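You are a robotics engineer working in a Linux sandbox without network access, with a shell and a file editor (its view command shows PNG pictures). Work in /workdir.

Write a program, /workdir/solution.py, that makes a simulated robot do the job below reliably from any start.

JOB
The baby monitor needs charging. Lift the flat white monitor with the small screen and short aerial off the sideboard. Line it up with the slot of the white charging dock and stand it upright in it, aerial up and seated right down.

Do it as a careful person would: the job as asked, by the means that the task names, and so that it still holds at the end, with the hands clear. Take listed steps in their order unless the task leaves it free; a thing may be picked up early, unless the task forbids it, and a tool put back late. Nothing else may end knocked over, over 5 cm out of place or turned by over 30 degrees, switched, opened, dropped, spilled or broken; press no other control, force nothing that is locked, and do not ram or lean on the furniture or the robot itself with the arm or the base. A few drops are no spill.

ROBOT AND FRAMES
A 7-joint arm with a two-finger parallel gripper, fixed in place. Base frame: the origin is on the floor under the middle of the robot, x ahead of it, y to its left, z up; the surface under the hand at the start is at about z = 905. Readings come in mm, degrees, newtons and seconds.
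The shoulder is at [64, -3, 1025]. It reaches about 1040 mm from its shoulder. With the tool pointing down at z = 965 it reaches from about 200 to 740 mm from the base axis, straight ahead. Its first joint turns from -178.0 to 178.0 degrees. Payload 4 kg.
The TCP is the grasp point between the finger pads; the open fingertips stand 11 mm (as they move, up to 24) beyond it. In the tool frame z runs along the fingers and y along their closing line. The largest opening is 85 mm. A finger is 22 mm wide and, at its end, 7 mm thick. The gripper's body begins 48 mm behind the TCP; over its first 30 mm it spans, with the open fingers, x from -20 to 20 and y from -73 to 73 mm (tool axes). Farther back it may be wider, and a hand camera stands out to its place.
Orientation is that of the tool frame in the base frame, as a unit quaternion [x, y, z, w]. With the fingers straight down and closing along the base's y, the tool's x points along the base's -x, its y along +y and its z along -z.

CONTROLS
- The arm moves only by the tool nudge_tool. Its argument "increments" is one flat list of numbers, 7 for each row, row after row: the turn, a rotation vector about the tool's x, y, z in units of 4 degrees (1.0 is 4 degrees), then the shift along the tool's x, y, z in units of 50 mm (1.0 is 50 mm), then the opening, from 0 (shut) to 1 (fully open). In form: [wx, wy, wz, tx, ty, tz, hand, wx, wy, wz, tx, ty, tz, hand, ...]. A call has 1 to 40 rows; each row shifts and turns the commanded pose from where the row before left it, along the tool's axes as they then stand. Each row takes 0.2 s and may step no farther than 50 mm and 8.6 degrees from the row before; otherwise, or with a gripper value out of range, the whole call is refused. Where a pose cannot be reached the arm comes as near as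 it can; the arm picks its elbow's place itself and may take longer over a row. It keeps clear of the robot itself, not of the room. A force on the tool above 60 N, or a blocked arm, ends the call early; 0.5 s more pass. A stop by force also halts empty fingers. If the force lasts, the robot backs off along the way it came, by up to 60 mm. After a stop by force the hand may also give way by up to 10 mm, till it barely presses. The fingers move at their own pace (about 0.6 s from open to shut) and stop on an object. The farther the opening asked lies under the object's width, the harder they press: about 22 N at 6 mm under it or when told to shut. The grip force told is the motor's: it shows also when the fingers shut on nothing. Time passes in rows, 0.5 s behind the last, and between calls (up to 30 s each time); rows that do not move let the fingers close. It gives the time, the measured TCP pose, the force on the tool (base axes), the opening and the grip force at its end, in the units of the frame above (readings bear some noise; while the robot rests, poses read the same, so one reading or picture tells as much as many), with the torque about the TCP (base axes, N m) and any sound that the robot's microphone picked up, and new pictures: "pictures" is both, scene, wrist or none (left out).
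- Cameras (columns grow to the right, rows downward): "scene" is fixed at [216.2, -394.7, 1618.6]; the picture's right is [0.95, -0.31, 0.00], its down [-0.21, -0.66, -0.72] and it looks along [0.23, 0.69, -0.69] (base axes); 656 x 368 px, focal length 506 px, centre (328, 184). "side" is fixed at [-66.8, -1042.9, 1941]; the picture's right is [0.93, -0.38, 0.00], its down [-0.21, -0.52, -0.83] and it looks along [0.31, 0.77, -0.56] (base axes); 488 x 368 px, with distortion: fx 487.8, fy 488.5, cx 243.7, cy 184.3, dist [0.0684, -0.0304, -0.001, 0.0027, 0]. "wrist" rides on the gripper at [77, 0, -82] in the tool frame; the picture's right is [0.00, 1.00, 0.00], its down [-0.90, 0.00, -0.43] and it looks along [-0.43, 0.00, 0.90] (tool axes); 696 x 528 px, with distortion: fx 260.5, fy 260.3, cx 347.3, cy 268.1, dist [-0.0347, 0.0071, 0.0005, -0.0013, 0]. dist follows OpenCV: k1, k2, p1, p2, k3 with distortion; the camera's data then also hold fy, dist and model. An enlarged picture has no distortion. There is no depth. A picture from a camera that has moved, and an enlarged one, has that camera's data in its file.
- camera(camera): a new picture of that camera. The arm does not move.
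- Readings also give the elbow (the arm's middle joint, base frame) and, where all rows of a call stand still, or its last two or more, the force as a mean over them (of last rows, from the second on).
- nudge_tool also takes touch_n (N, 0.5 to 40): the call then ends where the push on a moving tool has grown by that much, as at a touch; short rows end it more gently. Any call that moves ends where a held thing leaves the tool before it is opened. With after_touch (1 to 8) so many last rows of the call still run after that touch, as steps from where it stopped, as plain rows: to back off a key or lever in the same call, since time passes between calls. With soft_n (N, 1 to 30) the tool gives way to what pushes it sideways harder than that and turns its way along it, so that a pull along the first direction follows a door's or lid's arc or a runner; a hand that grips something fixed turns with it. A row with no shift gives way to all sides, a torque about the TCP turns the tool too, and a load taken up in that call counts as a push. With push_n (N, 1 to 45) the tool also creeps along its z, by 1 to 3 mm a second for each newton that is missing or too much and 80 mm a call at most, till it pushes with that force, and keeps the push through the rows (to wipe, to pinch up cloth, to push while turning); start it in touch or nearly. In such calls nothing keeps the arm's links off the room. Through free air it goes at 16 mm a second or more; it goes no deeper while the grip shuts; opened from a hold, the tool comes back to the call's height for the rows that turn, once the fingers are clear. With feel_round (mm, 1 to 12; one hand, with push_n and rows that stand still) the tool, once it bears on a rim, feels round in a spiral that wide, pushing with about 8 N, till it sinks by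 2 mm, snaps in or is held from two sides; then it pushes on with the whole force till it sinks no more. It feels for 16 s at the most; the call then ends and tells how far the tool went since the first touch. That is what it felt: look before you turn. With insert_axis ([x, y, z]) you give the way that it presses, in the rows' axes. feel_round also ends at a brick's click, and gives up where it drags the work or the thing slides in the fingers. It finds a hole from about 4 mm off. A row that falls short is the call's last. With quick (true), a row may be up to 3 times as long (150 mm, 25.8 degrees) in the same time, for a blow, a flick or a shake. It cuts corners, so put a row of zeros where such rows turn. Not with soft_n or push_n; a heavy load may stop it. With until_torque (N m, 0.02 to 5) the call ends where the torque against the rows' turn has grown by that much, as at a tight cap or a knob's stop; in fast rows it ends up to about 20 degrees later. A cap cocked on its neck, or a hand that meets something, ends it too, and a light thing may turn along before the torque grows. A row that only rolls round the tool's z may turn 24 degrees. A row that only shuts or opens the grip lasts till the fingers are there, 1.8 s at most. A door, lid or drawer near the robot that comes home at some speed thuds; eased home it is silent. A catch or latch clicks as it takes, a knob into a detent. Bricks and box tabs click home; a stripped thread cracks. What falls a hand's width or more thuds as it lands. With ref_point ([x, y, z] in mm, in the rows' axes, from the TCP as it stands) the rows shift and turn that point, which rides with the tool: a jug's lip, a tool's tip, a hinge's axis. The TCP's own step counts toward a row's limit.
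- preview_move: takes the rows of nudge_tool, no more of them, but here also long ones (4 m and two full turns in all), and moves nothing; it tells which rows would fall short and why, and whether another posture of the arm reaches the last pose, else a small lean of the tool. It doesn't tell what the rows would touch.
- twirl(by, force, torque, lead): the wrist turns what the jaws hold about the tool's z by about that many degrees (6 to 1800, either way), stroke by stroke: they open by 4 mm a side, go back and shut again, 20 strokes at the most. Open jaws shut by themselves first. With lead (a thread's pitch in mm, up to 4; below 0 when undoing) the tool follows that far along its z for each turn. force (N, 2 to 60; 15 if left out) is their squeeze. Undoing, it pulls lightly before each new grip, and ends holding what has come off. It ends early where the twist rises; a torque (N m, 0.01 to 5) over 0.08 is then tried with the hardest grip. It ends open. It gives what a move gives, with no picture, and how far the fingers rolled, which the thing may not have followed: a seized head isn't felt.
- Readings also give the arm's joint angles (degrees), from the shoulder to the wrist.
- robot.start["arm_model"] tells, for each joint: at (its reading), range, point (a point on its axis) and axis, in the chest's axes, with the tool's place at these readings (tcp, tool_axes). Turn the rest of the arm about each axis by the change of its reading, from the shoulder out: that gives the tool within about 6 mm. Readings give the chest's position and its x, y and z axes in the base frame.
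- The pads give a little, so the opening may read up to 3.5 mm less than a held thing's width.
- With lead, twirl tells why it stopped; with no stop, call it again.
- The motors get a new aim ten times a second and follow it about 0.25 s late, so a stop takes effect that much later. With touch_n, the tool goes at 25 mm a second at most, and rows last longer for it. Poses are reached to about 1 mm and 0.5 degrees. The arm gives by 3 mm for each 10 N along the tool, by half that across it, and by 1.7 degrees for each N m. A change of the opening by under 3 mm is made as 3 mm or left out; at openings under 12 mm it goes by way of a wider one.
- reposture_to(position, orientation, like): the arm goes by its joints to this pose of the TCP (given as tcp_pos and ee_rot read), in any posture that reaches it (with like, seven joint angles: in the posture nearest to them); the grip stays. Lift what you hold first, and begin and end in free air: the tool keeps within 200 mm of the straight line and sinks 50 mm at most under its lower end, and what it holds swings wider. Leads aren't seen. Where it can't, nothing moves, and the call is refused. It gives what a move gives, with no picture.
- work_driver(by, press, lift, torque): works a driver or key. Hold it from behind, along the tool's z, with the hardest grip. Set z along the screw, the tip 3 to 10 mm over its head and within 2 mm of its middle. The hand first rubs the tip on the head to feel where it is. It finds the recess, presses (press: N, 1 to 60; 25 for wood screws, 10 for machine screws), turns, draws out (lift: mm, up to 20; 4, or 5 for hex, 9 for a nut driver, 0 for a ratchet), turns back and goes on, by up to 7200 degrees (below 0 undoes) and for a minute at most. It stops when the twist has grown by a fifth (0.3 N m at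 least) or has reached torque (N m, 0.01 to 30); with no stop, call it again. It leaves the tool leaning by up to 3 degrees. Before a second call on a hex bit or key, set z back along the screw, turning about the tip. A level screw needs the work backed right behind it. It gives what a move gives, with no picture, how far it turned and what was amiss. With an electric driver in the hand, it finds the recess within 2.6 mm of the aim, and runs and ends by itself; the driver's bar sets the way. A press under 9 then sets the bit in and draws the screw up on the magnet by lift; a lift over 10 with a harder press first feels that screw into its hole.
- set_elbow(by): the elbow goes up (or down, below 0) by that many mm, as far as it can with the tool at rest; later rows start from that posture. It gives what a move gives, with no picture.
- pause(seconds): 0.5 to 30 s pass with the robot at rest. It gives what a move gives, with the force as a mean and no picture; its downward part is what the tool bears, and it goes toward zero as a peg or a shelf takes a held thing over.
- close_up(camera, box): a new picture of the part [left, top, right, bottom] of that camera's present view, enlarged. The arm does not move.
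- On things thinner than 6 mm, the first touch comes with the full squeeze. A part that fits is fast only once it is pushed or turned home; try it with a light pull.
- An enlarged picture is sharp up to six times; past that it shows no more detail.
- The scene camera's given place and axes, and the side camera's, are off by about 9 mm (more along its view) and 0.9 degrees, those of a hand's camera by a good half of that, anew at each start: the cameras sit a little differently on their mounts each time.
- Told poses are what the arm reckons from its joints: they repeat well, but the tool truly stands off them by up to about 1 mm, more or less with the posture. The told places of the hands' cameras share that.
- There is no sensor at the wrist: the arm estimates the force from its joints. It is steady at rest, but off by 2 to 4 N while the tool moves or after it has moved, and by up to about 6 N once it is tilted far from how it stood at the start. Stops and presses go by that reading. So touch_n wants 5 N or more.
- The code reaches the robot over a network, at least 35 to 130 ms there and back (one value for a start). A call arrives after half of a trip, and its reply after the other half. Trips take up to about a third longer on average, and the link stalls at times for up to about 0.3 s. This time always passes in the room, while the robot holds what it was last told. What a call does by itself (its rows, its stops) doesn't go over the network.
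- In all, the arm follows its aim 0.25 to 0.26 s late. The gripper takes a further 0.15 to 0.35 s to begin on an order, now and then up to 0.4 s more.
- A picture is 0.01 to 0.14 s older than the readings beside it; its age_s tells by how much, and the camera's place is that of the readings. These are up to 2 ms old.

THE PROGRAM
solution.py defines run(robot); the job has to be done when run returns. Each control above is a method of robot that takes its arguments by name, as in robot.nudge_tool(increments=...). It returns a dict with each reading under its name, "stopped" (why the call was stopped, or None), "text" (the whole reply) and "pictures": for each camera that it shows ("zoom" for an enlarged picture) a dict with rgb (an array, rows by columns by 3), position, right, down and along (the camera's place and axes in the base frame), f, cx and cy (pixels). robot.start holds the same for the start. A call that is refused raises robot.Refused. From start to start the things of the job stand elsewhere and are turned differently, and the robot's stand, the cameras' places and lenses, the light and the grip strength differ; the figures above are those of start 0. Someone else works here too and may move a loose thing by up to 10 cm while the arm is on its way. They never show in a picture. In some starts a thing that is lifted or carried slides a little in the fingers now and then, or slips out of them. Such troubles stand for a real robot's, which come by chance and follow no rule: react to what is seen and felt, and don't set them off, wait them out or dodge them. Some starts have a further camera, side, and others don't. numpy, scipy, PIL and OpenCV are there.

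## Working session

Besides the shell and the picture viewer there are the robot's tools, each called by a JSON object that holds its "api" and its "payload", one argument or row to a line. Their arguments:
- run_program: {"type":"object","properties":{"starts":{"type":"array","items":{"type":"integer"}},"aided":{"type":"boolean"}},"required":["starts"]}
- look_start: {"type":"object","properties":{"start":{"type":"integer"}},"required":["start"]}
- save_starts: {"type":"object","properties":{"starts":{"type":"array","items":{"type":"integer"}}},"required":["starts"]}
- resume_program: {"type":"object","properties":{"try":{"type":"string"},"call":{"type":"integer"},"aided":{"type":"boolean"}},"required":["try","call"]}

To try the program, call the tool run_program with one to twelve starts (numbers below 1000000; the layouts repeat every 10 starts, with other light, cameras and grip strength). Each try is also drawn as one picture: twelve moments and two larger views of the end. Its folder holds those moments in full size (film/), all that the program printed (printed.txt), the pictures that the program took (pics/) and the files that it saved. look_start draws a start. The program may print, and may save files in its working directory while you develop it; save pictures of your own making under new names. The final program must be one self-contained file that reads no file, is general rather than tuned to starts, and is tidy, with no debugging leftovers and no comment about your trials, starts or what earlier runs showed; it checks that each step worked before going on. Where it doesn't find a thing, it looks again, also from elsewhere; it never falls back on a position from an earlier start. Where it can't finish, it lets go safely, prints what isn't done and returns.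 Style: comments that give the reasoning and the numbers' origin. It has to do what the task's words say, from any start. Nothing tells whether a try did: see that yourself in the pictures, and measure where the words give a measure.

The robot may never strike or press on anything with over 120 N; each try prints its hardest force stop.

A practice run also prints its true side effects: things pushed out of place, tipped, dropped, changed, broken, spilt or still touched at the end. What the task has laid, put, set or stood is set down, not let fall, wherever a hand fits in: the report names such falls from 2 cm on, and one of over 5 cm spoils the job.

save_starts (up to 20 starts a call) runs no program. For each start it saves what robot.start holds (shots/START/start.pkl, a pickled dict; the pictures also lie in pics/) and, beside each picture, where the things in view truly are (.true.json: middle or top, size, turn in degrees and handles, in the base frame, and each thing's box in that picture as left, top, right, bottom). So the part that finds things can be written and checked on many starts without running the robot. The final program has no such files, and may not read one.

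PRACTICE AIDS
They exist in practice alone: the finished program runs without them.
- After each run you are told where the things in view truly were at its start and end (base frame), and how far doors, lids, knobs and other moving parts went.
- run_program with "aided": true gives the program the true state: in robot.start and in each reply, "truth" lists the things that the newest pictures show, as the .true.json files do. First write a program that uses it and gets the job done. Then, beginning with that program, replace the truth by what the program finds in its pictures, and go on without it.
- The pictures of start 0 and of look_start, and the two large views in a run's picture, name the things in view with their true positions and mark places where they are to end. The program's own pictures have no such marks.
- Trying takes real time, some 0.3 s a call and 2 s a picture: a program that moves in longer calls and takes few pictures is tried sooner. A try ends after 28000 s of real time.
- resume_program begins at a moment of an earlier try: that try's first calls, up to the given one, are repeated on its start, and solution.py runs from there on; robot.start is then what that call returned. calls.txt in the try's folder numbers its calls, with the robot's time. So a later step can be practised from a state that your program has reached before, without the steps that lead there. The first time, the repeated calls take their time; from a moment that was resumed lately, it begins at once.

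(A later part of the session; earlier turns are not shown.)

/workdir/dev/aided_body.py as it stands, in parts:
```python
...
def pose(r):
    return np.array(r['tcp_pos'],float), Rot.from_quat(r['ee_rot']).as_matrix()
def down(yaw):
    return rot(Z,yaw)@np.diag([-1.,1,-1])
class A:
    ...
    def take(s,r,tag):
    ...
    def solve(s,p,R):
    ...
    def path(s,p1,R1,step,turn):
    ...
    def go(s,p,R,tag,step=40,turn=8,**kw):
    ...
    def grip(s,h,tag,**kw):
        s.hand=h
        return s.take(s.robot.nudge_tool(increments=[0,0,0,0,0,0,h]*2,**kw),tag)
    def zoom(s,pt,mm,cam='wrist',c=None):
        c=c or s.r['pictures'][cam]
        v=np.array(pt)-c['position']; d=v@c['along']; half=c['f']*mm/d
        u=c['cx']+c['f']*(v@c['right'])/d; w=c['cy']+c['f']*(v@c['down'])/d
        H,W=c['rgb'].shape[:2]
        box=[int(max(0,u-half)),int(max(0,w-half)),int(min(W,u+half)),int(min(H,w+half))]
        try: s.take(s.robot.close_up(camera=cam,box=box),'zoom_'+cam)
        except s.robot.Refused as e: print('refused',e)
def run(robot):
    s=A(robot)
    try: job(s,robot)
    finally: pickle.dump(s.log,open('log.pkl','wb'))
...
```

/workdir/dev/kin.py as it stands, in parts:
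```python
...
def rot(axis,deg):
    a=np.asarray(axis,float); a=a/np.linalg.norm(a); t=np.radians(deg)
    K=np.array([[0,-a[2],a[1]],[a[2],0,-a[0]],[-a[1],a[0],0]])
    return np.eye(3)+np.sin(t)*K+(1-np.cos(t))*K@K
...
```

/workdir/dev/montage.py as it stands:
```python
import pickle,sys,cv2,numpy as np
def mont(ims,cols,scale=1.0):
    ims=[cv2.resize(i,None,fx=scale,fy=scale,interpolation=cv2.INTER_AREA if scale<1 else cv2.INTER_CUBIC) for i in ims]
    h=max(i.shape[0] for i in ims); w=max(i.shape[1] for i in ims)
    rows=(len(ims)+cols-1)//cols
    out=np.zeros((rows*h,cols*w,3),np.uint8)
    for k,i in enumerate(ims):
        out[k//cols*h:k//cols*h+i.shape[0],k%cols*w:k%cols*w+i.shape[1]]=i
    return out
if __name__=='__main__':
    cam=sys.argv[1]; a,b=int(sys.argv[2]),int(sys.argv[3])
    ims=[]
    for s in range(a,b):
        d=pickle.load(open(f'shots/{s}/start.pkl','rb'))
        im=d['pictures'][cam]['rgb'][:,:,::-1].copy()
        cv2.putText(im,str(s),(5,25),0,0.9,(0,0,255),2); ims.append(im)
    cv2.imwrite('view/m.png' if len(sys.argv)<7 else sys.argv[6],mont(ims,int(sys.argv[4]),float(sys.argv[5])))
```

{"api": "run_program", "payload": {
  "starts": [8,9,4],
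  "aided": true
}}

```text
start 8: the program ran to its end; ended at 31 s after 22 calls; force stops 0; side effects: none; picture: runs/003_start8/film.png
truly, at the start (base frame, mm): baby monitor middle [701.0, -180.0, 972.0], turned -153.0 degrees; baby monitor dock top [538.0, 163.0, 917.0], turned 173.0 degrees; baby monitor dock middle [538.0, 163.0, 920.0], turned 173.0 degrees; monitor dock cord middle [633.0, 160.0, 960.0]
truly, at the end (base frame, mm): baby monitor middle [539.0, 164.0, 984.0], turned 173.0 degrees; baby monitor dock top [538.0, 163.0, 917.0], turned 173.0 degrees; baby monitor dock middle [538.0, 163.0, 920.0], turned 173.0 degrees; monitor dock cord middle [633.0, 160.0, 960.0]; monitor dock plug middle [742.0, 219.0, 1045.0], turned -45.0 degrees; monitor dock socket switch middle [780.0, 195.0, 1065.0], turned to 20.0 degrees (shut 0.0, open 20.0)
truly, parts that move: monitor dock socket switch turns from 0 (shut) to 20 (open) degrees: 20 at the start, 20 to 20 on the way, 20 at the end; sideboard drawer slides from 0 (shut) to 260 (open) mm: 0 at the start, 0 to 0 on the way, 0 at the end; radio volume knob turns from 0 (shut) to 270 (open) degrees: 0 at the start, 0 to 0 on the way, 0 at the end; radio tuning knob turns from 0 (shut) to 270 (open) degrees: 0 at the start, 0 to 0 on the way, 0 at the end
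 1040.0]) []
      err [-0.3  1.4  0. ] [-0.2  0.1 -0. ] [-38.5, 42.2, -35.3, 51.0, 10.3, 76.8, 40.0]
pre2      t=13.7 p=[678.5, -191.8, 1063.5] F=[0.6, 1.8, -1.8] M=[-0.16, -0.07, -0.08] w=85.2 g=0.0 stop=None  []
      err [ 0.4 -0.2  0. ] [-0.2  0.2 -0. ] [-38.4, 42.5, -35.2, 50.4, 10.4, 77.2, 40.1]
atgrasp   t=17.3 p=[701.3, -180.1, 998.4] F=[-3.5, -0.3, 6.0] M=[-0.14, -0.34, -0.17] w=85.2 g=0.1 stop=None ([703.0, -179.0, 972.0], -153.0, 0, [905.0, 1040.0]) []
      err [ 0.3 -0.1  5.4] [ 0.3 -0.3 -0.1] [-37.5, 46.3, -35.5, 56.1, 12.2, 67.7, 38.6]
shut      t=19.3 p=[701.5, -179.4, 998.7] F=[-1.2, -0.8, 5.3] M=[0.0, -0.33, -0.06] w=28.0 g=36.5 stop=None ([703.0, -178.0, 973.0], -153.0, 0, [905.0, 1040.0]) ['mean force: [-2.48, -0.66, 5.88]']
lift      t=20.6 p=[700.9, -180.0, 1037.1] F=[-1.7, 0.6, -2.9] M=[0.0, -0.38, -0.14] w=28.0 g=36.8 stop=None ([702.0, -179.0, 1011.0], -153.0, 0, [943.0, 1079.0]) []
      err [-0.1  0.  -5.9] [ 0.3  0.2 -0.1] [-36.1, 45.5, -35.1, 49.6, 11.6, 74.8, 38.6]
carry     t=23.9 p=[537.2, 161.7, 1045.1] F=[0.9, 0.0, -2.3] M=[0.12, 0.02, -0.04] w=28.0 g=36.5 stop=None ([538.0, 162.0, 1019.0], 173.0, 1, [951.0, 1087.0]) []
      err [-0.8 -1.3  2.1] [0.2 0.3 0.2] [5.5, 17.5, -25.9, 91.3, 22.4, 58.4, -45.6]
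hover     t=25.1 p=[538.7, 163.8, 1027.8] F=[-2.0, -0.3, -2.6] M=[0.18, -0.4, 0.09] w=28.0 g=36.6 stop=None ([540.0, 164.0, 1002.0], 173.0, 0, [934.0, 1069.0]) []
      err [ 0.7  0.8 -1.2] [-0.1 -0.3  0.2] [6.4, 18.2, -25.3, 93.7, 24.1, 55.2, -47.6]
insert    t=27.6 p=[537.4, 163.5, 1010.7] F=[-1.1, 1.6, -1.4] M=[-0.08, -0.38, -0.05] w=28.0 g=36.4 stop=stopped in row 9: the force on the tool changed by as much as was asked; the commanded pose now lies on the row's line, as far along as the tool got ([539.0, 164.0, 985.0], 173.0, 0, [917.0, 1053.0]) ["stopped in row 9: the force on the tool changed by as much as was asked; the commanded pose now lies on the row's line, as far along as the tool got"]
      err [-0.6  0.5 11.7] [-0.1 -0.2 -0.2] [7.1, 19.0, -24.5, 95.8, 25.0, 52.7, -49.4]
open      t=29.1 p=[537.5, 163.6, 1010.7] F=[-1.0, 1.5, -1.8] M=[-0.11, -0.31, -0.06] w=51.2 g=0.1 stop=None ([539.0, 164.0, 984.0], 173.0, 0, [917.0, 1052.0]) ['mean force: [-1.09, 1.51, -1.81]']
away      t=30.4 p=[512.3, 166.6, 1081.4] F=[-1.1, 0.8, -3.1] M=[-0.02, -0.38, -0.06] w=51.2 g=0.0 stop=None ([539.0, 164.0, 984.0], 173.0, 0, [917.0, 1052.0]) []
      err [ 0.5 -0.4  0.3] [0.  0.3 0.1] [6.9, 13.3, -26.0, 89.6, 20.3, 63.9, -45.2]

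start 9: the program ran to its end; ended at 44 s after 24 calls; force stops 0; side effects: none; picture: runs/003_start9/film.png
truly, at the start (base frame, mm): baby monitor middle [470.0, 324.0, 972.0], turned -42.0 degrees; baby monitor dock top [308.0, 523.0, 917.0], turned 145.0 degrees; baby monitor dock middle [308.0, 523.0, 920.0], turned 145.0 degrees; monitor dock cord middle [309.0, 585.0, 950.0]
truly, at the end (base frame, mm): baby monitor middle [469.0, 325.0, 972.0], turned -44.0 degrees; baby monitor dock top [308.0, 523.0, 917.0], turned 145.0 degrees; monitor dock cord middle [309.0, 585.0, 950.0]; baby monitor dock middle [308.0, 523.0, 920.0], turned 145.0 degrees; monitor dock plug middle [370.0, 680.0, 1045.0], turned 0.0 degrees; monitor dock socket switch middle [414.0, 689.0, 1065.0], turned to 20.0 degrees (shut 0.0, open 20.0)
truly, parts that move: monitor dock socket switch turns from 0 (shut) to 20 (open) degrees: 20 at the start, 20 to 20 on the way, 20 at the end; sideboard drawer slides from 0 (shut) to 260 (open) mm: 0 at the start, 0 to 0 on the way, 0 at the end
 54.8, 23.3, 97.1, 85.3]
pre       t=22.7 p=[470.2, 324.2, 1068.0] F=[-0.2, -0.5, 0.2] M=[0.16, 0.07, 0.09] w=85.2 g=0.0 stop=None ([470.0, 324.0, 972.0], -42.0, 0, [905.0, 1040.0]) []
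      err [0.2 0.2 0. ] [0.3 0.1 0.2] [17.5, 35.4, -42.4, 61.4, 22.7, 90.8, 84.3]
pre2      t=23.6 p=[470.2, 324.5, 1067.6] F=[-0.6, -0.5, 0.2] M=[0.05, 0.06, 0.16] w=85.2 g=0.0 stop=None  []
      err [ 0.2  0.5 -0.4] [-0.2  0.2 -0.1] [18.1, 35.6, -42.1, 61.0, 22.9, 91.3, 83.9]
atgrasp   t=27.2 p=[469.4, 323.7, 992.9] F=[0.5, 0.5, 0.1] M=[-0.07, 0.13, 0.16] w=85.2 g=0.0 stop=None ([470.0, 324.0, 972.0], -42.0, 0, [905.0, 1040.0]) []
      err [-0.6 -0.3 -0.1] [ 0.1 -0.3 -0.1] [16.1, 37.0, -41.3, 73.1, 24.1, 78.1, 81.5]
shut      t=29.3 p=[469.3, 323.8, 993.0] F=[0.9, 0.8, 0.6] M=[-0.11, 0.17, 0.12] w=28.0 g=32.6 stop=None ([470.0, 323.0, 973.0], -42.0, 0, [905.0, 1040.0]) ['mean force: [0.65, 0.62, 0.35]']
lift      t=30.8 p=[470.5, 324.3, 1043.0] F=[0.1, -0.3, -0.1] M=[0.03, 0.09, -0.02] w=0.0 g=26.2 stop=stopped in row 4: the held thing left the tool; the commanded pose is now the measured one ([469.0, 325.0, 972.0], -44.0, 0, [905.0, 1040.0]) ['stopped in row 4: the held thing left the tool; the commanded pose is now the measured one']
      err [0.5 0.3 0. ] [-0.2  0.2 -0.1] [17.4, 36.0, -41.6, 65.1, 22.9, 87.1, 83.4]
carry     t=36.1 p=[308.4, 523.5, 1042.8] F=[0.2, 0.8, -0.2] M=[0.05, 0.03, 0.06] w=0.0 g=26.5 stop=None ([469.0, 325.0, 972.0], -44.0, 0, [905.0, 1040.0]) []
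      err [ 0.4  0.5 -0.2] [-0.2 -0.2 -0.1] [63.9, 39.1, -1.7, 50.7, 1.3, 90.2, -100.3]
hover     t=37.3 p=[307.3, 523.2, 1029.7] F=[-0.1, 0.4, 0.2] M=[0.03, 0.01, 0.12] w=0.0 g=26.7 stop=None ([469.0, 325.0, 972.0], -44.0, 0, [905.0, 1040.0]) []
      err [-0.7  0.2  0.7] [-0.1  0.3  0.1] [63.6, 39.3, -1.9, 52.9, 0.9, 88.1, -100.0]
insert    t=40.1 p=[308.4, 522.8, 998.5] F=[-0.2, 0.0, 0.2] M=[0.1, -0.02, 0.23] w=0.0 g=26.4 stop=None ([469.0, 325.0, 972.0], -44.0, 0, [905.0, 1040.0]) []
      err [ 0.4 -0.2 -0.5] [ 0.1  0.1 -0. ] [63.5, 39.4, -1.8, 58.4, 1.1, 82.2, -100.1]
open      t=41.8 p=[308.4, 522.7, 998.3] F=[-0.4, 0.1, 0.3] M=[0.1, -0.06, 0.23] w=50.8 g=0.1 stop=None ([469.0, 325.0, 972.0], -44.0, 0, [905.0, 1040.0]) ['mean force: [-0.26, -0.08, 0.33]']
away      t=43.2 p=[308.3, 521.9, 1073.4] F=[-0.5, -0.6, 0.2] M=[0.08, -0.14, 0.07] w=50.8 g=0.0 stop=None ([469.0, 325.0, 972.0], -44.0, 0, [905.0, 1040.0]) []
      err [-0.2 -0.6  0.1] [0. 0. 0.] [63.8, 39.0, -1.5, 45.4, 0.8, 95.5, -99.8]

start 4: the program crashed; ended at 14 s after 2 calls; force stops 0; side effects: none; picture: runs/003_start4/film.png
truly, at the start (base frame, mm): baby monitor middle [547.0, -58.0, 972.0], turned 34.0 degrees; baby monitor dock top [798.0, 49.0, 917.0], turned 120.0 degrees
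truly, at the end (base frame, mm): baby monitor middle [547.0, -58.0, 972.0], turned 34.0 degrees; baby monitor dock top [798.0, 49.0, 917.0], turned 120.0 degrees; monitor dock plug middle [778.0, 184.0, 1045.0], turned -45.0 degrees; monitor dock socket switch middle [815.0, 159.0, 1065.0], turned to 20.0 degrees (shut 0.0, open 20.0); monitor dock cord middle [759.0, 128.0, 932.0]
truly, parts that move: monitor dock socket switch turns from 0 (shut) to 20 (open) degrees: 20 at the start, 20 to 20 on the way, 20 at the end
start     t=0.0 p=[297.1, 230.0, 1221.3] F=[0.0, 0.0, 0.0] M=[0.0, 0.0, 0.0] w=85.1 g=0.0 stop=None ([547.0, -58.0, 972.0], 34.0, 0, [905.0, 1040.0]) []
like [  -1.4    0.6   -0.7   75.9   -0.1   88.5 -109.7]
repost    t=13.1 p=[449.9, -2.9, 1219.8] F=[0.1, 3.0, -0.6] M=[-0.28, -0.02, -0.03] w=85.1 g=0.0 stop=None  []
[21.0, 0.1, 21.8, 76.3, -0.1, 88.7, -109.5]
survey    t=14.1 p=[449.8, -2.9, 1219.9] F=[0.1, 3.0, -0.6] M=[-0.27, -0.02, -0.02] w=85.1 g=0.0 stop=None ([547.0, -58.0, 972.0], 34.0, 0, [905.0, 1040.0]) ['mean force: [0.14, 3.05, -0.56]']
Traceback (most recent call last):
  File "solution.py", line 98, in run
    try: job(s,robot)
         ~~~^^^^^^^^^
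  File "solution.py", line 128, in job
    print('grasp',best[:3]); G,g=best[3:]
                  ~~~~^^^^
TypeError: 'NoneType' object is not subscriptable
```

```bash
cd /workdir && cat > dev/tags.py <<'E'
import pickle,sys,cv2,numpy as np
sys.path.insert(0,'dev')
from montage import mont
# usage: out cols scale run:idx:cam ...   or   run (list)
if len(sys.argv)==2:
    log=pickle.load(open(f'runs/{sys.argv[1]}/log.pkl','rb'))
    print([(i,r['tag'],''.join(c[0] for c in r.get('pictures',{}))) for i,r in enumerate(log)])
else:
    ims=[]
    for a in sys.argv[4:]:
        run,i,c=a.split(':'); log=pickle.load(open(f'runs/{run}/log.pkl','rb')); r=log[int(i)]
        c={'w':'wrist','s':'scene','z':'zoom','i':'side'}[c]
        im=r['pictures'][c]['rgb'][:,:,::-1].copy(); cv2.putText(im,f"{run} {i} {r['tag']}",(5,20),0,0.6,(0,0,255),2); ims.append(im)
    cv2.imwrite(sys.argv[1],mont(ims,int(sys.argv[2]),float(sys.argv[3])))
E
python3 dev/tags.py 003_start8; python3 dev/tags.py 003_start9; head -5 runs/003_start8/printed.txt | cut -c1-200;  head -6 runs/003_start9/printed.txt | cut -c1-200
```

```text
[(0, 'start', 'sws'), (1, 'repost', ''), (2, 'survey', 'sw'), (3, 'overmon', 'sw'), (4, 'pre', 'sw'), (5, 'zoom_wrist', 'z'), (6, 'pre2', ''), (7, 'atgrasp', 'sw'), (8, 'shut', 'sw'), (9, 'zoom_wrist', 'z'), (10, 'lift', 'sw'), (11, 'zoom_wrist', 'z'), (12, 'zoom_scene', 'z'), (13, 'carry', 'sw'), (14, 'zoom_wrist', 'z'), (15, 'zoom_scene', 'z'), (16, 'hover', 'sw'), (17, 'insert', 'sw'), (18, 'zoom_wrist', 'z'), (19, 'open', 'sw'), (20, 'away', 'sw'), (21, 'zoom_wrist', 'z'), (22, 'zoom_scene', 'z')]
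[(0, 'start', 'sws'), (1, 'repost', ''), (2, 'survey', 'sw'), (3, 'overdock', 'sw'), (4, 'zoom_wrist', 'z'), (5, 'overmon', 'sw'), (6, 'pre', 'sw'), (7, 'zoom_wrist', 'z'), (8, 'pre2', ''), (9, 'atgrasp', 'sw'), (10, 'shut', 'sw'), (11, 'zoom_wrist', 'z'), (12, 'lift', 'sw'), (13, 'zoom_wrist', 'z'), (14, 'zoom_scene', 'z'), (15, 'carry', 'sw'), (16, 'zoom_wrist', 'z'), (17, 'zoom_scene', 'z'), (18, 'hover', 'sw'), (19, 'insert', 'sw'), (20, 'zoom_wrist', 'z'), (21, 'open', 'sw'), (22, 'away', 'sw'), (23, 'zoom_wrist', 'z'), (24, 'zoom_scene', 'z')]
start     t=0.0 p=[374.1, -38.2, 1163.2] F=[0.0, 0.0, 0.0] M=[0.0, 0.0, 0.0] w=85.2 g=0.1 stop=None ([701.0, -180.0, 972.0], -153.0, 0, [905.0, 1040.0]) []
like [  -1.8    0.6   -0.7   75.9   -0.1   88.5 -109.6]
repost    t=6.1 p=[450.1, -6.0, 1219.8] F=[-1.4, 1.3, -1.0] M=[-0.18, -0.21, -0.03] w=85.2 g=0.0 stop=None  []
[-21.6, 1.2, -20.7, 75.4, 0.1, 88.4, -109.7]
survey    t=7.0 p=[450.0, -6.2, 1219.8] F=[-1.4, 1.3, -1.0] M=[-0.18, -0.21, -0.03] w=85.2 g=0.1 stop=None ([701.0, -180.0, 972.0], -153.0, 0, [905.0, 1040.0]) ['mean force: [-1.4, 1.24, -1.0]']
start     t=0.0 p=[296.4, 232.1, 1204.4] F=[0.0, 0.0, 0.0] M=[0.0, 0.0, 0.0] w=85.2 g=0.0 stop=None ([470.0, 324.0, 972.0], -42.0, 0, [905.0, 1040.0]) []
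like [  55.3    3.6    0.5   72.7    1.9   88.8 -117.2]
repost    t=13.5 p=[305.0, 331.6, 1220.0] F=[0.5, -0.1, 1.1] M=[0.03, 0.15, 0.04] w=85.2 g=0.1 stop=None  []
[55.0, 3.8, 0.1, 72.5, 2.0, 88.9, -117.1]
survey    t=14.5 p=[304.9, 331.6, 1219.9] F=[0.5, -0.2, 1.1] M=[0.04, 0.15, 0.05] w=85.2 g=0.1 stop=None ([470.0, 324.0, 972.0], -42.0, 0, [905.0, 1040.0]) ['mean force: [0.49, -0.08, 1.11]']
grasp (np.float64(-15.160587301012942), 0, 0)
```

```bash
cd /workdir && python3 dev/tags.py view/a.png 3 0.75 003_start8:2:w 003_start8:8:w 003_start8:13:w 003_start8:15:z 003_start8:17:w 003_start8:22:z 003_start9:2:w 003_start9:4:z 003_start9:10:w
```

```text
(no output)
```

View /workdir/view/a.png

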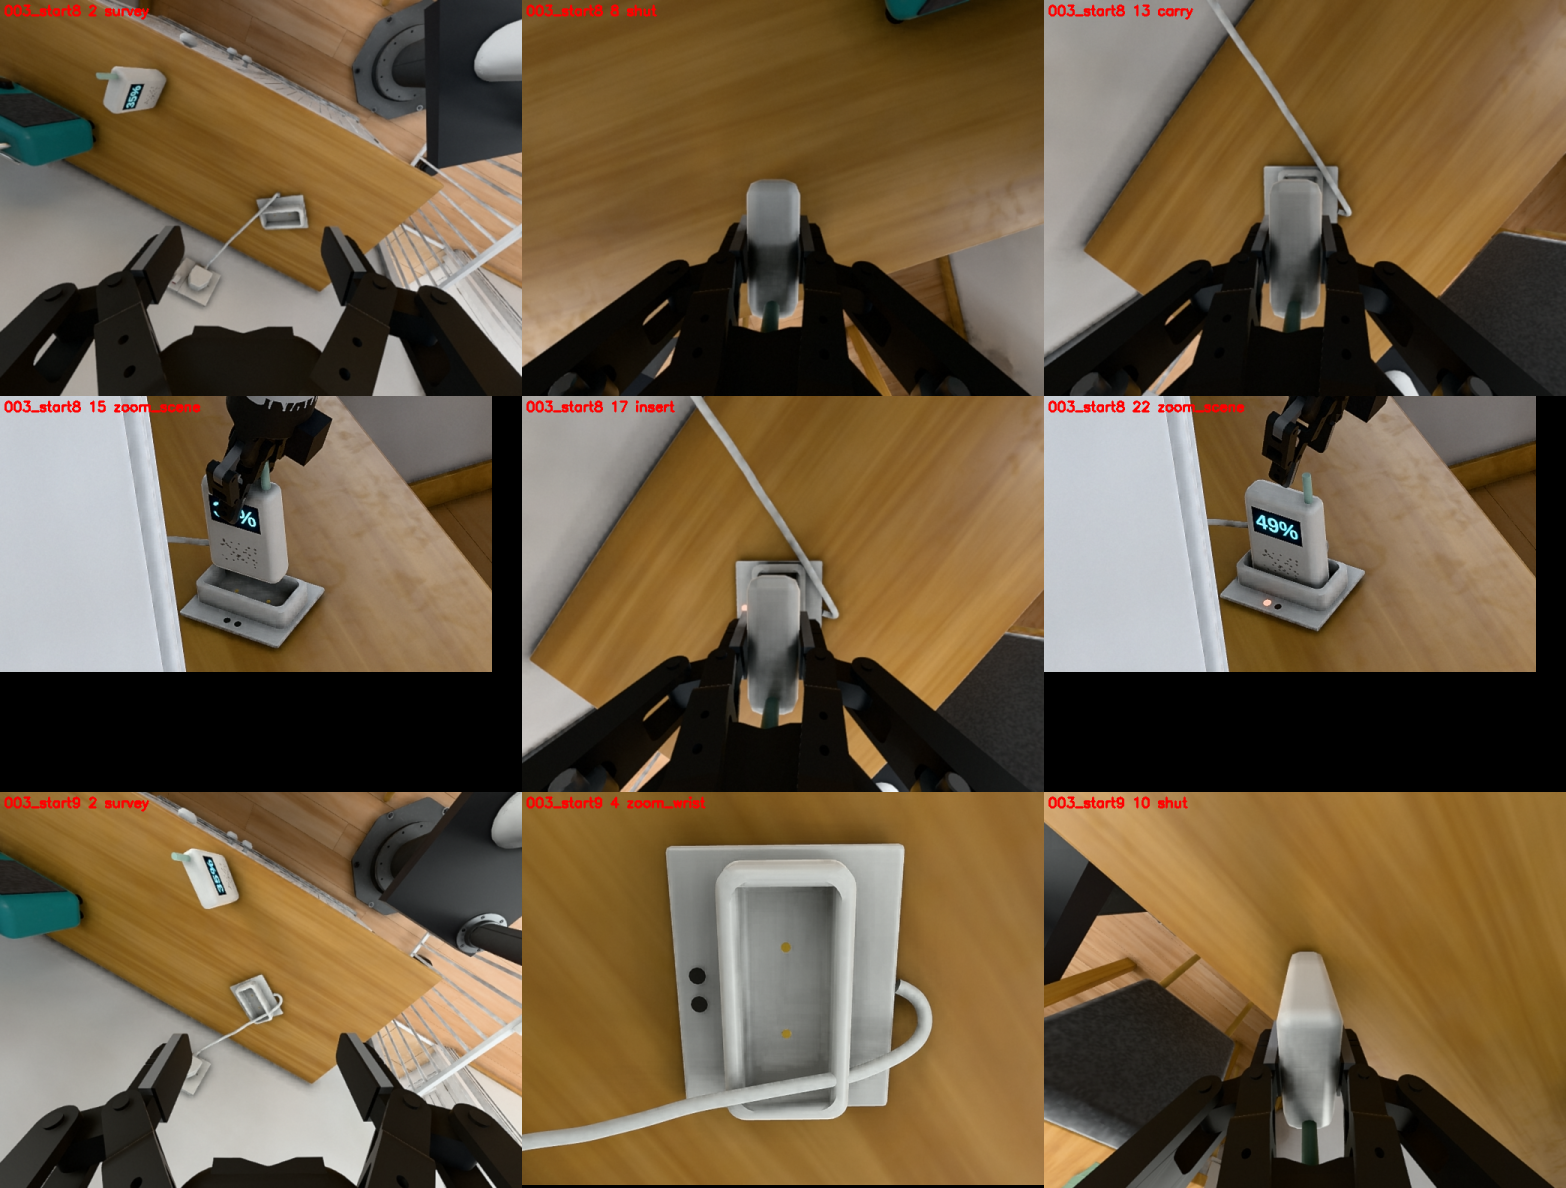

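```bash
cd /workdir && python3 - <<'E'
s=open('dev/aided_body.py').read()
i=s.index('def run(robot):')
s=s[:i]+'''
import builtins
_f=open('out.txt','w')
def print(*a): builtins.print(*a,file=_f,flush=True)
def run(robot):
    s=A(robot)
    try: job(s,robot)
    finally: pickle.dump(s.log,open('log.pkl','wb'))
def job(s,robot):
    sc=robot.start['pictures']['scene']
    def mon(): t=s.T['baby monitor']; return np.array([*t['centre'][:2],905.]),t['yaw']
    def dock(): t=s.T['baby monitor dock']; return np.array([*t['centre'][:2],917.]),t['yaw']
    m,my=mon(); d,dy=dock()
    mid=(m+d)/2; az=np.degrees(np.arctan2(mid[1],mid[0]))
    p=np.array([450*np.cos(np.radians(az)),450*np.sin(np.radians(az)),1230]); R=rot(Z,az)@rot([0,1,0],-20)@down(40*np.sign(s.r['joint angles'][6])*-1)
    q=s.solve(p,R)[1]; print('like',q)
    s.take(robot.reposture_to(position=p.tolist(),orientation=Rot.from_matrix(R).as_quat().tolist(),like=q.tolist()),'repost'); print(s.r['joint angles'])
    s.grip(1.0,'survey',pictures='both')
    m,my=mon(); d,dy=dock()
    s.zoom(m+70*Z,110); s.zoom(d,110)
    n=np.array([0,1.,0]) if d[1]>400 else np.array([.707,.707,0])
    force_w=int(robot.start['tcp_pos'][0]*10)%3==0
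    # two looks at the dock
    azd=np.degrees(np.arctan2(d[1],d[0]))
    for yw in (-50,50) if s.r['joint angles'][6]>0 else (50,-50):
        for tl in (10,20,30,40):
            R=rot(Z,azd)@rot([0,1,0],-tl)@down(yw)
            p=d-R@np.array([25,0,150.]); p[2]=max(p[2],1085)
            if s.solve(p,R): break
        s.go(p,R,'dockview',pictures='wrist'); s.zoom(d,80)
    for attempt in range(4):
        m,my=mon(); d,dy=dock()
        if s.T['baby monitor']['tilt']>5: builtins.print('LYING',s.T['baby monitor']); return
        best=None
        for mode in 'tw':
          for tilt in (0,-20,20,-35,35):
            for flip in (0,180):
                G=rot([0,1,0],tilt)@down(flip) if mode=='t' else rot([1,0,0],tilt)@down(90+flip)
                g=np.array([0,0,92. if tilt==0 else 98.]) if mode=='t' else np.array([0,0,96.])
                c=abs(tilt)*3+(0 if mode=='t' else -200 if force_w else 100); ok=True
                for o,y,up in ((m,my,60),(d,dy,40)):
                    Rw=rot(Z,y)@G
                    for dz in (up,0):
                        b=s.solve(o+g+dz*Z,Rw)
                        if b is None: ok=False;break
                        c+=b[0]*.2
                    if not ok: break
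                if not ok: continue
                c+=30*(rot(Z,dy)@G)[:,0]@n+(160 if G[2,0]>.1 else 0)
                if best is None or c<best[0]: best=(c,mode,tilt,flip,G,g)
        builtins.print('grasp',best[1:4]); G,g=best[4:]
        Rm=rot(Z,my)@G
        p,R=pose(s.r)
        if p[2]<1085: s.go([p[0],p[1],1090],R,'up')
        s.go(m+g-Rm[:,2]*90,Rm,'overmon',pictures='both'); s.zoom(m+80*Z,80)
        m2,my=mon(); Rm=rot(Z,my)@G
        if np.linalg.norm(m2-m)>3: builtins.print('MOVED',m,m2)
        m=m2
        s.go(m+g-Rm[:,2]*62,Rm,'pre',pictures='wrist'); s.zoom(m+80*Z,70)
        m2,my=mon(); Rm=rot(Z,my)@G
        if np.linalg.norm(m2-m)>3: builtins.print('MOVED2',m,m2); continue
        s.go(m+g,Rm,'atgrasp',step=15,touch_n=10,pictures='wrist')
        s.grip(0,'shut',pictures='wrist'); s.zoom(m+70*Z,60)
        def inhand(tag):
            t=s.T['baby monitor']; p,R=pose(s.r)
            builtins.print(tag,s.r['time_s'],s.r['grip_width'],R.T@(np.array(t['centre'])-p),'tilt',t['tilt'],'foot',t['foot_top_z'][0]-905,(s.r['stopped'] or '')[:40])
            return s.r['grip_width']>15
        inhand('shut')
        s.go(m+g+50*Z,Rm,'lift',step=15,pictures='both'); s.zoom(m+120*Z,60); s.zoom(m+120*Z,130,'scene',sc)
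        if inhand('lift'):
            d,dy=dock(); Rd=rot(Z,dy)@G
            s.go(d+g+38*Z,Rd,'carry',step=30,pictures='both'); s.zoom(d+80*Z,70); s.zoom(d+80*Z,130,'scene',sc)
            if inhand('carry'):
                d,dy=dock(); Rd=rot(Z,dy)@G
                s.go(d+g+24*Z,Rd,'hover',step=10,pictures='wrist')
                if inhand('hover'):
                    s.go(d+g-10*Z,Rd,'insert',step=3,touch_n=8,pictures='wrist'); s.zoom(d+40*Z,70)
                    inhand('insert')
                    s.grip(1,'open',pictures='wrist')
                    p,R=pose(s.r)
                    s.go(p-R[:,2]*75,R,'away',step=20,pictures='both'); s.zoom(d+40*Z,80); s.zoom(d+60*Z,130,'scene',sc)
                    return
        s.grip(1,'dropped',pictures='both'); builtins.print('dropped',s.T['baby monitor'])
        p,R=pose(s.r); s.go(p+60*Z,R,'up',pictures='both')
'''
open('dev/aided_body.py','w').write(s)
E
cat dev/kin.py dev/aided_body.py > solution.py
```

```text
(no output)
```

{"api": "run_program", "payload": {
  "starts": [0,1,2,3,4,5,6,7,9,19],
  "aided": true
}}

```text
start 0: the program ran to its end; ended at 40 s after 29 calls; force stops 0; side effects: baby monitor tipped; picture: runs/004_start0/film.png
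truly, at the start (base frame, mm): baby monitor middle [576.0, 15.0, 972.0], turned -51.0 degrees; baby monitor dock top [535.0, 162.0, 917.0], turned -73.0 degrees; baby monitor dock middle [535.0, 162.0, 920.0], turned -73.0 degrees; monitor dock cord middle [684.0, 175.0, 934.0]; monitor dock plug middle [742.0, 219.0, 1045.0], turned -45.0 degrees; monitor dock socket switch middle [780.0, 195.0, 1065.0], turned to 20.0 degrees (shut 0.0, open 20.0)
truly, at the end (base frame, mm): baby monitor middle [533.0, 171.0, 964.0], turned 108.0 degrees; baby monitor dock top [532.0, 174.0, 917.0], turned -72.0 degrees; baby monitor dock middle [532.0, 174.0, 920.0], turned -72.0 degrees; monitor dock cord middle [682.0, 181.0, 933.0]; monitor dock plug middle [742.0, 219.0, 1045.0], turned -45.0 degrees; monitor dock socket switch middle [780.0, 195.0, 1065.0], turned to 20.0 degrees (shut 0.0, open 20.0)
truly, parts that move: monitor dock socket switch turns from 0 (shut) to 20 (open) degrees: 20 at the start, 20 to 20 on the way, 20 at the end; sideboard drawer slides from 0 (shut) to 260 (open) mm: 0 at the start, 0 to 0 on the way, 0 at the end
grasp ('t', 0, 180)
shut 28.3 28.1 [ 0.2  0.2 23.8] tilt 0 foot 0.0 
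lift 29.7 28.1 [ 1.8 -0.3 46.3] tilt 0 foot 28.0 
carry 31.7 28.1 [19.3  0.5 38. ] tilt 43 foot 28.0 
hover 32.8 28.1 [23.9 -0.  34. ] tilt 55 foot 26.0 
insert 35.8 28.1 [26.   0.4 21. ] tilt 79 foot 23.0

start 1: the program ran to its end; ended at 31 s after 23 calls; force stops 0; side effects: baby monitor tipped; picture: runs/004_start1/film.png
truly, at the start (base frame, mm): baby monitor middle [659.0, -134.0, 972.0], turned -61.0 degrees; baby monitor dock top [571.0, 127.0, 917.0], turned 38.0 degrees; baby monitor dock middle [571.0, 127.0, 920.0], turned 38.0 degrees; monitor dock cord middle [662.0, 183.0, 948.0]
truly, at the end (base frame, mm): baby monitor middle [606.0, 19.0, 919.0], turned 31.0 degrees; baby monitor dock top [568.0, 133.0, 917.0], turned 35.0 degrees; baby monitor dock middle [568.0, 133.0, 920.0], turned 35.0 degrees; monitor dock cord middle [662.0, 186.0, 948.0]; monitor dock plug middle [778.0, 184.0, 1045.0], turned -45.0 degrees; monitor dock socket switch middle [815.0, 159.0, 1065.0], turned to 20.0 degrees (shut 0.0, open 20.0)
truly, parts that move: monitor dock socket switch turns from 0 (shut) to 20 (open) degrees: 20 at the start, 20 to 20 on the way, 20 at the end; sideboard drawer slides from 0 (shut) to 260 (open) mm: 0 at the start, 0 to 0 on the way, 0 at the end
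grasp ('w', 0, 0)
shut 23.7 76.0 [ 0.2  0.1 27.2] tilt 0 foot 0.0 
lift 25.1 65.2 [-5.   0.4 78.1] tilt 0 foot 0.0 stopped in row 4: the held thing left th
carry 28.4 7.9 [25.1 28.6 78. ] tilt 30 foot 2.0 
dropped {'name': 'baby monitor', 'centre': [606.0, 19.0, 919.0], 'size': [76.0, 28.0, 135.0], 'yaw': 31.0, 'tilt': 90, 'foot_top_z': [905.0, 933.0]}
LYING {'name': 'baby monitor', 'centre': [606.0, 19.0, 919.0], 'size': [76.0, 28.0, 135.0], 'yaw': 31.0, 'tilt': 90, 'foot_top_z': [905.0, 933.0]}

start 2: the program ran to its end; ended at 34 s after 29 calls; force stops 0; side effects: none; picture: runs/004_start2/film.png
truly, at the start (base frame, mm): baby monitor middle [532.0, -10.0, 972.0], turned 12.0 degrees; baby monitor dock top [605.0, 138.0, 917.0], turned 56.0 degrees; baby monitor dock middle [605.0, 138.0, 920.0], turned 56.0 degrees
truly, at the end (base frame, mm): baby monitor middle [605.0, 139.0, 984.0], turned 56.0 degrees; baby monitor dock top [605.0, 138.0, 917.0], turned 56.0 degrees; monitor dock plug middle [742.0, 219.0, 1045.0], turned -45.0 degrees; baby monitor dock middle [605.0, 138.0, 920.0], turned 56.0 degrees; monitor dock cord middle [662.0, 213.0, 932.0]; monitor dock socket switch middle [780.0, 195.0, 1065.0], turned to 20.0 degrees (shut 0.0, open 20.0)
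truly, parts that move: monitor dock socket switch turns from 0 (shut) to 20 (open) degrees: 20 at the start, 20 to 20 on the way, 20 at the end; sideboard drawer slides from 0 (shut) to 260 (open) mm: 0 at the start, 0 to 0 on the way, 0 at the end
grasp ('t', 0, 0)
shut 22.7 28.0 [-0.4 -0.2 24.3] tilt 0 foot 0.0 
lift 24.2 28.0 [-0.7 -0.2 25. ] tilt 0 foot 50.0 
carry 26.2 28.0 [-1.5  0.3 24. ] tilt 1 foot 49.0 
hover 27.3 28.0 [-0.4 -0.1 24.2] tilt 0 foot 36.0 
insert 30.3 28.0 [ 0.1 -0.1 24.3] tilt 0 foot 12.0 stopped in row 12: the force on the tool

start 3: the program ran to its end; ended at 53 s after 44 calls; force stops 0; side effects: none; picture: runs/004_start3/film.png
truly, at the start (base frame, mm): baby monitor middle [525.0, 4.0, 972.0], turned -168.0 degrees; baby monitor dock top [642.0, 232.0, 917.0], turned 39.0 degrees
truly, at the end (base frame, mm): baby monitor middle [643.0, 232.0, 984.0], turned 39.0 degrees; baby monitor dock top [642.0, 232.0, 917.0], turned 39.0 degrees; monitor dock plug middle [742.0, 219.0, 1045.0], turned -45.0 degrees; monitor dock socket switch middle [780.0, 195.0, 1065.0], turned to 20.0 degrees (shut 0.0, open 20.0); monitor dock cord middle [673.0, 285.0, 954.0]; baby monitor dock middle [642.0, 232.0, 920.0], turned 39.0 degrees
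truly, parts that move: monitor dock socket switch turns from 0 (shut) to 20 (open) degrees: 20 at the start, 20 to 20 on the way, 20 at the end
grasp ('t', 0, 0)
shut 25.4 28.0 [ 0.3 -0.  23.8] tilt 0 foot 0.0 
lift 26.9 28.0 [ 0.1  0.5 24.3] tilt 0 foot 50.0 
carry 30.4 0.0 [14.1 -4.7 73.6] tilt 9 foot 0.0 stopped in row 14: the held thing left t
dropped {'name': 'baby monitor', 'centre': [597.0, 148.0, 972.0], 'size': [76.0, 28.0, 135.0], 'yaw': 115.0, 'tilt': 0, 'foot_top_z': [905.0, 1040.0]}
grasp ('t', 0, 0)
shut 41.7 28.0 [-0.7 -0.3 23.1] tilt 0 foot 0.0 
lift 43.2 28.0 [ 0.3  0.2 23. ] tilt 0 foot 51.0 
carry 46.1 28.0 [-0.1  0.2 34.9] tilt 0 foot 39.0 
hover 47.3 28.0 [-0.4 -0.2 35.1] tilt 0 foot 25.0 
insert 49.7 28.0 [-0.1 -0.  34.9] tilt 0 foot 12.0 stopped in row 9: the force on the tool

start 4: the program ran to its end; ended at 46 s after 29 calls; force stops 0; side effects: none; picture: runs/004_start4/film.png
truly, at the start (base frame, mm): baby monitor middle [547.0, -58.0, 972.0], turned 34.0 degrees; baby monitor dock top [798.0, 49.0, 917.0], turned 120.0 degrees
truly, at the end (base frame, mm): baby monitor middle [799.0, 50.0, 984.0], turned 121.0 degrees; baby monitor dock top [798.0, 49.0, 917.0], turned 120.0 degrees; monitor dock socket switch middle [815.0, 159.0, 1065.0], turned to 20.0 degrees (shut 0.0, open 20.0); monitor dock plug middle [778.0, 184.0, 1045.0], turned -45.0 degrees; baby monitor dock middle [798.0, 49.0, 920.0], turned 120.0 degrees; monitor dock cord middle [759.0, 128.0, 932.0]; sideboard drawer middle [795.0, -195.0, 751.0], slid to 0.0 (shut 0.0, open 260.0); radio middle [1059.0, -285.0, 1001.0], turned -45.0 degrees
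truly, parts that move: monitor dock socket switch turns from 0 (shut) to 20 (open) degrees: 20 at the start, 20 to 20 on the way, 20 at the end; sideboard drawer slides from 0 (shut) to 260 (open) mm: 0 at the start, 0 to 0 on the way, 0 at the end
grasp ('w', -20, 180)
shut 28.9 75.9 [ 8.4  0.3 26.5] tilt 0 foot 0.0 
lift 30.4 75.9 [ 8.5  0.  27.2] tilt 0 foot 51.0 
carry 38.3 75.9 [ 8.3  0.7 27.7] tilt 0 foot 48.0 
hover 39.5 75.9 [ 8.5  0.4 27.6] tilt 0 foot 36.0 
insert 42.8 75.9 [ 8.4  0.5 27.1] tilt 0 foot 12.0 stopped in row 12: the force on the tool

start 5: the program ran to its end; ended at 41 s after 28 calls; force stops 0; side effects: none; picture: runs/004_start5/film.png
truly, at the start (base frame, mm): baby monitor middle [540.0, -15.0, 972.0], turned -81.0 degrees; baby monitor dock top [535.0, 162.0, 917.0], turned 40.0 degrees; baby monitor dock middle [535.0, 162.0, 920.0], turned 40.0 degrees; monitor dock cord middle [625.0, 218.0, 949.0]; monitor dock plug middle [742.0, 219.0, 1045.0], turned -45.0 degrees; monitor dock socket switch middle [780.0, 195.0, 1065.0], turned to 20.0 degrees (shut 0.0, open 20.0)
truly, at the end (base frame, mm): baby monitor middle [535.0, 161.0, 984.0], turned 40.0 degrees; baby monitor dock top [535.0, 162.0, 917.0], turned 40.0 degrees; baby monitor dock middle [535.0, 162.0, 920.0], turned 40.0 degrees; monitor dock cord middle [625.0, 218.0, 949.0]; monitor dock plug middle [742.0, 219.0, 1045.0], turned -45.0 degrees; monitor dock socket switch middle [780.0, 195.0, 1065.0], turned to 20.0 degrees (shut 0.0, open 20.0)
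truly, parts that move: monitor dock socket switch turns from 0 (shut) to 20 (open) degrees: 20 at the start, 20 to 20 on the way, 20 at the end; sideboard drawer slides from 0 (shut) to 260 (open) mm: 0 at the start, 0 to 0 on the way, 0 at the end
grasp ('t', 0, 0)
shut 25.1 28.0 [ 0.4  0.  23.6] tilt 0 foot 0.0 
lift 26.6 28.0 [ 1.1  0.6 24.9] tilt 0 foot 51.0 
carry 33.4 28.0 [ 0.1  0.2 23.6] tilt 0 foot 51.0 
hover 34.6 28.0 [ 0.6 -0.5 23.9] tilt 0 foot 36.0 
insert 37.5 28.0 [ 0.4 -0.5 23.6] tilt 0 foot 12.0 stopped in row 12: the force on the tool

start 6: the program ran to its end; ended at 50 s after 30 calls; force stops 0; side effects: none; picture: runs/004_start6/film.png
truly, at the start (base frame, mm): baby monitor middle [680.0, -265.0, 972.0], turned 127.0 degrees; baby monitor dock top [589.0, 152.0, 917.0], turned 98.0 degrees; baby monitor dock middle [589.0, 152.0, 920.0], turned 98.0 degrees; monitor dock cord middle [628.0, 202.0, 950.0]; monitor dock plug middle [742.0, 219.0, 1045.0], turned -45.0 degrees; monitor dock socket switch middle [780.0, 195.0, 1065.0], turned to 20.0 degrees (shut 0.0, open 20.0)
truly, at the end (base frame, mm): baby monitor middle [590.0, 152.0, 984.0], turned 98.0 degrees; baby monitor dock top [589.0, 152.0, 917.0], turned 98.0 degrees; monitor dock cord middle [628.0, 202.0, 950.0]; baby monitor dock middle [589.0, 152.0, 920.0], turned 98.0 degrees; monitor dock plug middle [742.0, 219.0, 1045.0], turned -45.0 degrees; monitor dock socket switch middle [780.0, 195.0, 1065.0], turned to 20.0 degrees (shut 0.0, open 20.0)
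truly, parts that move: monitor dock socket switch turns from 0 (shut) to 20 (open) degrees: 20 at the start, 20 to 20 on the way, 20 at the end; sideboard drawer slides from 0 (shut) to 260 (open) mm: 0 at the start, 0 to 0 on the way, 0 at the end; radio volume knob turns from 0 (shut) to 270 (open) degrees: 0 at the start, 0 to 0 on the way, 0 at the end; radio tuning knob turns from 0 (shut) to 270 (open) degrees: 0 at the start, 0 to 0 on the way, 0 at the end
grasp ('w', -20, 180)
shut 31.4 75.9 [ 9.4 -0.2 25.4] tilt 0 foot 0.0 
lift 33.0 75.9 [ 9.6  0.  25.8] tilt 0 foot 51.0 
carry 42.7 75.9 [ 8.8 -0.6 26.3] tilt 0 foot 51.0 
hover 43.8 75.9 [ 8.6 -0.4 26.1] tilt 0 foot 37.0 
insert 46.8 75.9 [ 9.2 -0.3 25.6] tilt 0 foot 12.0 stopped in row 12: the force on the tool

start 7: the program ran to its end; ended at 40 s after 29 calls; force stops 0; side effects: none; picture: runs/004_start7/film.png
truly, at the start (base frame, mm): baby monitor middle [581.0, -42.0, 972.0], turned -6.0 degrees; baby monitor dock top [623.0, 116.0, 917.0], turned 73.0 degrees
truly, at the end (base frame, mm): baby monitor middle [622.0, 117.0, 984.0], turned 73.0 degrees; baby monitor dock top [623.0, 116.0, 917.0], turned 73.0 degrees; monitor dock cord middle [675.0, 175.0, 941.0]; baby monitor dock middle [623.0, 116.0, 920.0], turned 73.0 degrees; monitor dock plug middle [778.0, 184.0, 1045.0], turned -45.0 degrees; monitor dock socket switch middle [815.0, 159.0, 1065.0], turned to 20.0 degrees (shut 0.0, open 20.0)
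truly, parts that move: monitor dock socket switch turns from 0 (shut) to 20 (open) degrees: 20 at the start, 20 to 20 on the way, 20 at the end; sideboard drawer slides from 0 (shut) to 260 (open) mm: 0 at the start, 0 to 0 on the way, 0 at the end
grasp ('t', 0, 0)
shut 23.6 28.0 [ 0.  -0.3 23.6] tilt 0 foot 0.0 
lift 25.1 28.0 [-0.1 -0.1 24.2] tilt 0 foot 51.0 
carry 33.0 28.0 [-0.5  0.4 24. ] tilt 0 foot 50.0 
hover 34.0 28.0 [-0.5  0.5 24.6] tilt 0 foot 36.0 
insert 37.0 28.0 [-0.2  0.4 23.8] tilt 0 foot 12.0 stopped in row 12: the force on the tool

start 9: the program ran to its end; ended at 50 s after 43 calls; force stops 0; side effects: baby monitor tipped; picture: runs/004_start9/film.png
truly, at the start (base frame, mm): baby monitor middle [470.0, 324.0, 972.0], turned -42.0 degrees; baby monitor dock top [308.0, 523.0, 917.0], turned 145.0 degrees; baby monitor dock middle [308.0, 523.0, 920.0], turned 145.0 degrees; monitor dock cord middle [309.0, 585.0, 950.0]
truly, at the end (base frame, mm): baby monitor middle [359.0, 589.0, 930.0], turned 145.0 degrees; baby monitor dock top [307.0, 523.0, 917.0], turned 144.0 degrees; monitor dock cord middle [306.0, 586.0, 951.0]; monitor dock plug middle [370.0, 680.0, 1045.0], turned 0.0 degrees; monitor dock socket switch middle [414.0, 689.0, 1065.0], turned to 20.0 degrees (shut 0.0, open 20.0); baby monitor dock middle [307.0, 523.0, 920.0], turned 144.0 degrees
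truly, parts that move: monitor dock socket switch turns from 0 (shut) to 20 (open) degrees: 20 at the start, 20 to 20 on the way, 20 at the end; sideboard drawer slides from 0 (shut) to 260 (open) mm: 0 at the start, 0 to 0 on the way, 0 at the end
grasp ('w', 0, 180)
shut 23.0 76.0 [-0.9  0.1 27.7] tilt 0 foot 0.0 
lift 24.6 76.0 [-0.7  0.9 28.8] tilt 0 foot 50.0 
carry 27.1 0.0 [  0.9 -26.4  91.5] tilt 0 foot 0.0 stopped in row 8: the held thing left th
dropped {'name': 'baby monitor', 'centre': [425.0, 409.0, 972.0], 'size': [76.0, 28.0, 135.0], 'yaw': -93.0, 'tilt': 0, 'foot_top_z': [905.0, 1040.0]}
grasp ('w', 0, 180)
shut 38.3 76.0 [ 0.   0.5 28.2] tilt 0 foot 0.0 
lift 39.9 76.0 [ 0.2 -0.2 28.5] tilt 0 foot 50.0 
carry 43.9 76.0 [ 0.4  0.2 44.9] tilt 0 foot 35.0 
hover 45.1 76.0 [ 1.1  0.2 44.6] tilt 0 foot 29.0 
insert 46.4 76.0 [ 0.7  0.3 42.9] tilt 1 foot 27.0 stopped in row 4: the force on the tool

start 19: the program ran to its end; ended at 38 s after 28 calls; force stops 0; side effects: baby monitor tipped; picture: runs/004_start19/film.png
truly, at the start (base frame, mm): baby monitor middle [470.0, 324.0, 972.0], turned -42.0 degrees; baby monitor dock top [308.0, 523.0, 917.0], turned 145.0 degrees; baby monitor dock middle [308.0, 523.0, 920.0], turned 145.0 degrees; monitor dock cord middle [309.0, 585.0, 950.0]
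truly, at the end (base frame, mm): baby monitor middle [288.0, 443.0, 934.0], turned 178.0 degrees; baby monitor dock top [308.0, 523.0, 917.0], turned 145.0 degrees; monitor dock cord middle [309.0, 585.0, 950.0]; monitor dock plug middle [370.0, 680.0, 1045.0], turned 0.0 degrees; baby monitor dock middle [308.0, 523.0, 920.0], turned 145.0 degrees; monitor dock socket switch middle [414.0, 689.0, 1065.0], turned to 20.0 degrees (shut 0.0, open 20.0)
truly, parts that move: monitor dock socket switch turns from 0 (shut) to 20 (open) degrees: 20 at the start, 20 to 20 on the way, 20 at the end; sideboard drawer slides from 0 (shut) to 260 (open) mm: 0 at the start, 0 to 0 on the way, 0 at the end
grasp ('w', 0, 180)
shut 26.0 75.8 [ 0.1  1.4 27.5] tilt 0 foot 0.0 
lift 27.5 75.8 [ 0.2 -0.2 28.2] tilt 0 foot 51.0 
carry 32.7 75.8 [ 0.2 -0.8 28. ] tilt 1 foot 48.0 
hover 33.8 75.8 [ 0.9 -0.4 28.3] tilt 0 foot 37.0 
insert 35.4 75.8 [ 0.3 -0.7 27.8] tilt 1 foot 34.0 stopped in row 5: the force on the tool
```

```bash
cd /workdir && python3 dev/tags.py 004_start19 | cut -c1-900; python3 dev/tags.py view/a.png 3 0.75 004_start19:6:z 004_start19:8:z 004_start19:21:z 004_start19:23:w 004_start19:24:z 004_start19:16:w  004_start0:16:w 004_start0:18:z 004_start0:21:z
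```

```text
[(0, 'start', 'sws'), (1, 'repost', ''), (2, 'survey', 'sw'), (3, 'zoom_wrist', 'z'), (4, 'zoom_wrist', 'z'), (5, 'dockview', 'w'), (6, 'zoom_wrist', 'z'), (7, 'dockview', 'w'), (8, 'zoom_wrist', 'z'), (9, 'overmon', 'sw'), (10, 'zoom_wrist', 'z'), (11, 'pre', 'w'), (12, 'zoom_wrist', 'z'), (13, 'atgrasp', 'w'), (14, 'shut', 'w'), (15, 'zoom_wrist', 'z'), (16, 'lift', 'sw'), (17, 'zoom_wrist', 'z'), (18, 'zoom_scene', 'z'), (19, 'carry', 'sw'), (20, 'zoom_wrist', 'z'), (21, 'zoom_scene', 'z'), (22, 'hover', 'w'), (23, 'insert', 'w'), (24, 'zoom_wrist', 'z'), (25, 'open', 'w'), (26, 'away', 'sw'), (27, 'zoom_wrist', 'z'), (28, 'zoom_scene', 'z')]Traceback (most recent call last):
  File "/workdir/dev/tags.py", line 13, in <module>
    im=r['pictures'][c]['rgb'][:,:,::-1].copy(); cv2.putText(im,f"{run} {i} {r['tag']}",(5,20),0,0.6,(0,0,255),2); ims.append(im)
       ~~~~~~~~~~~~~^^^
KeyError: 'wrist'
```

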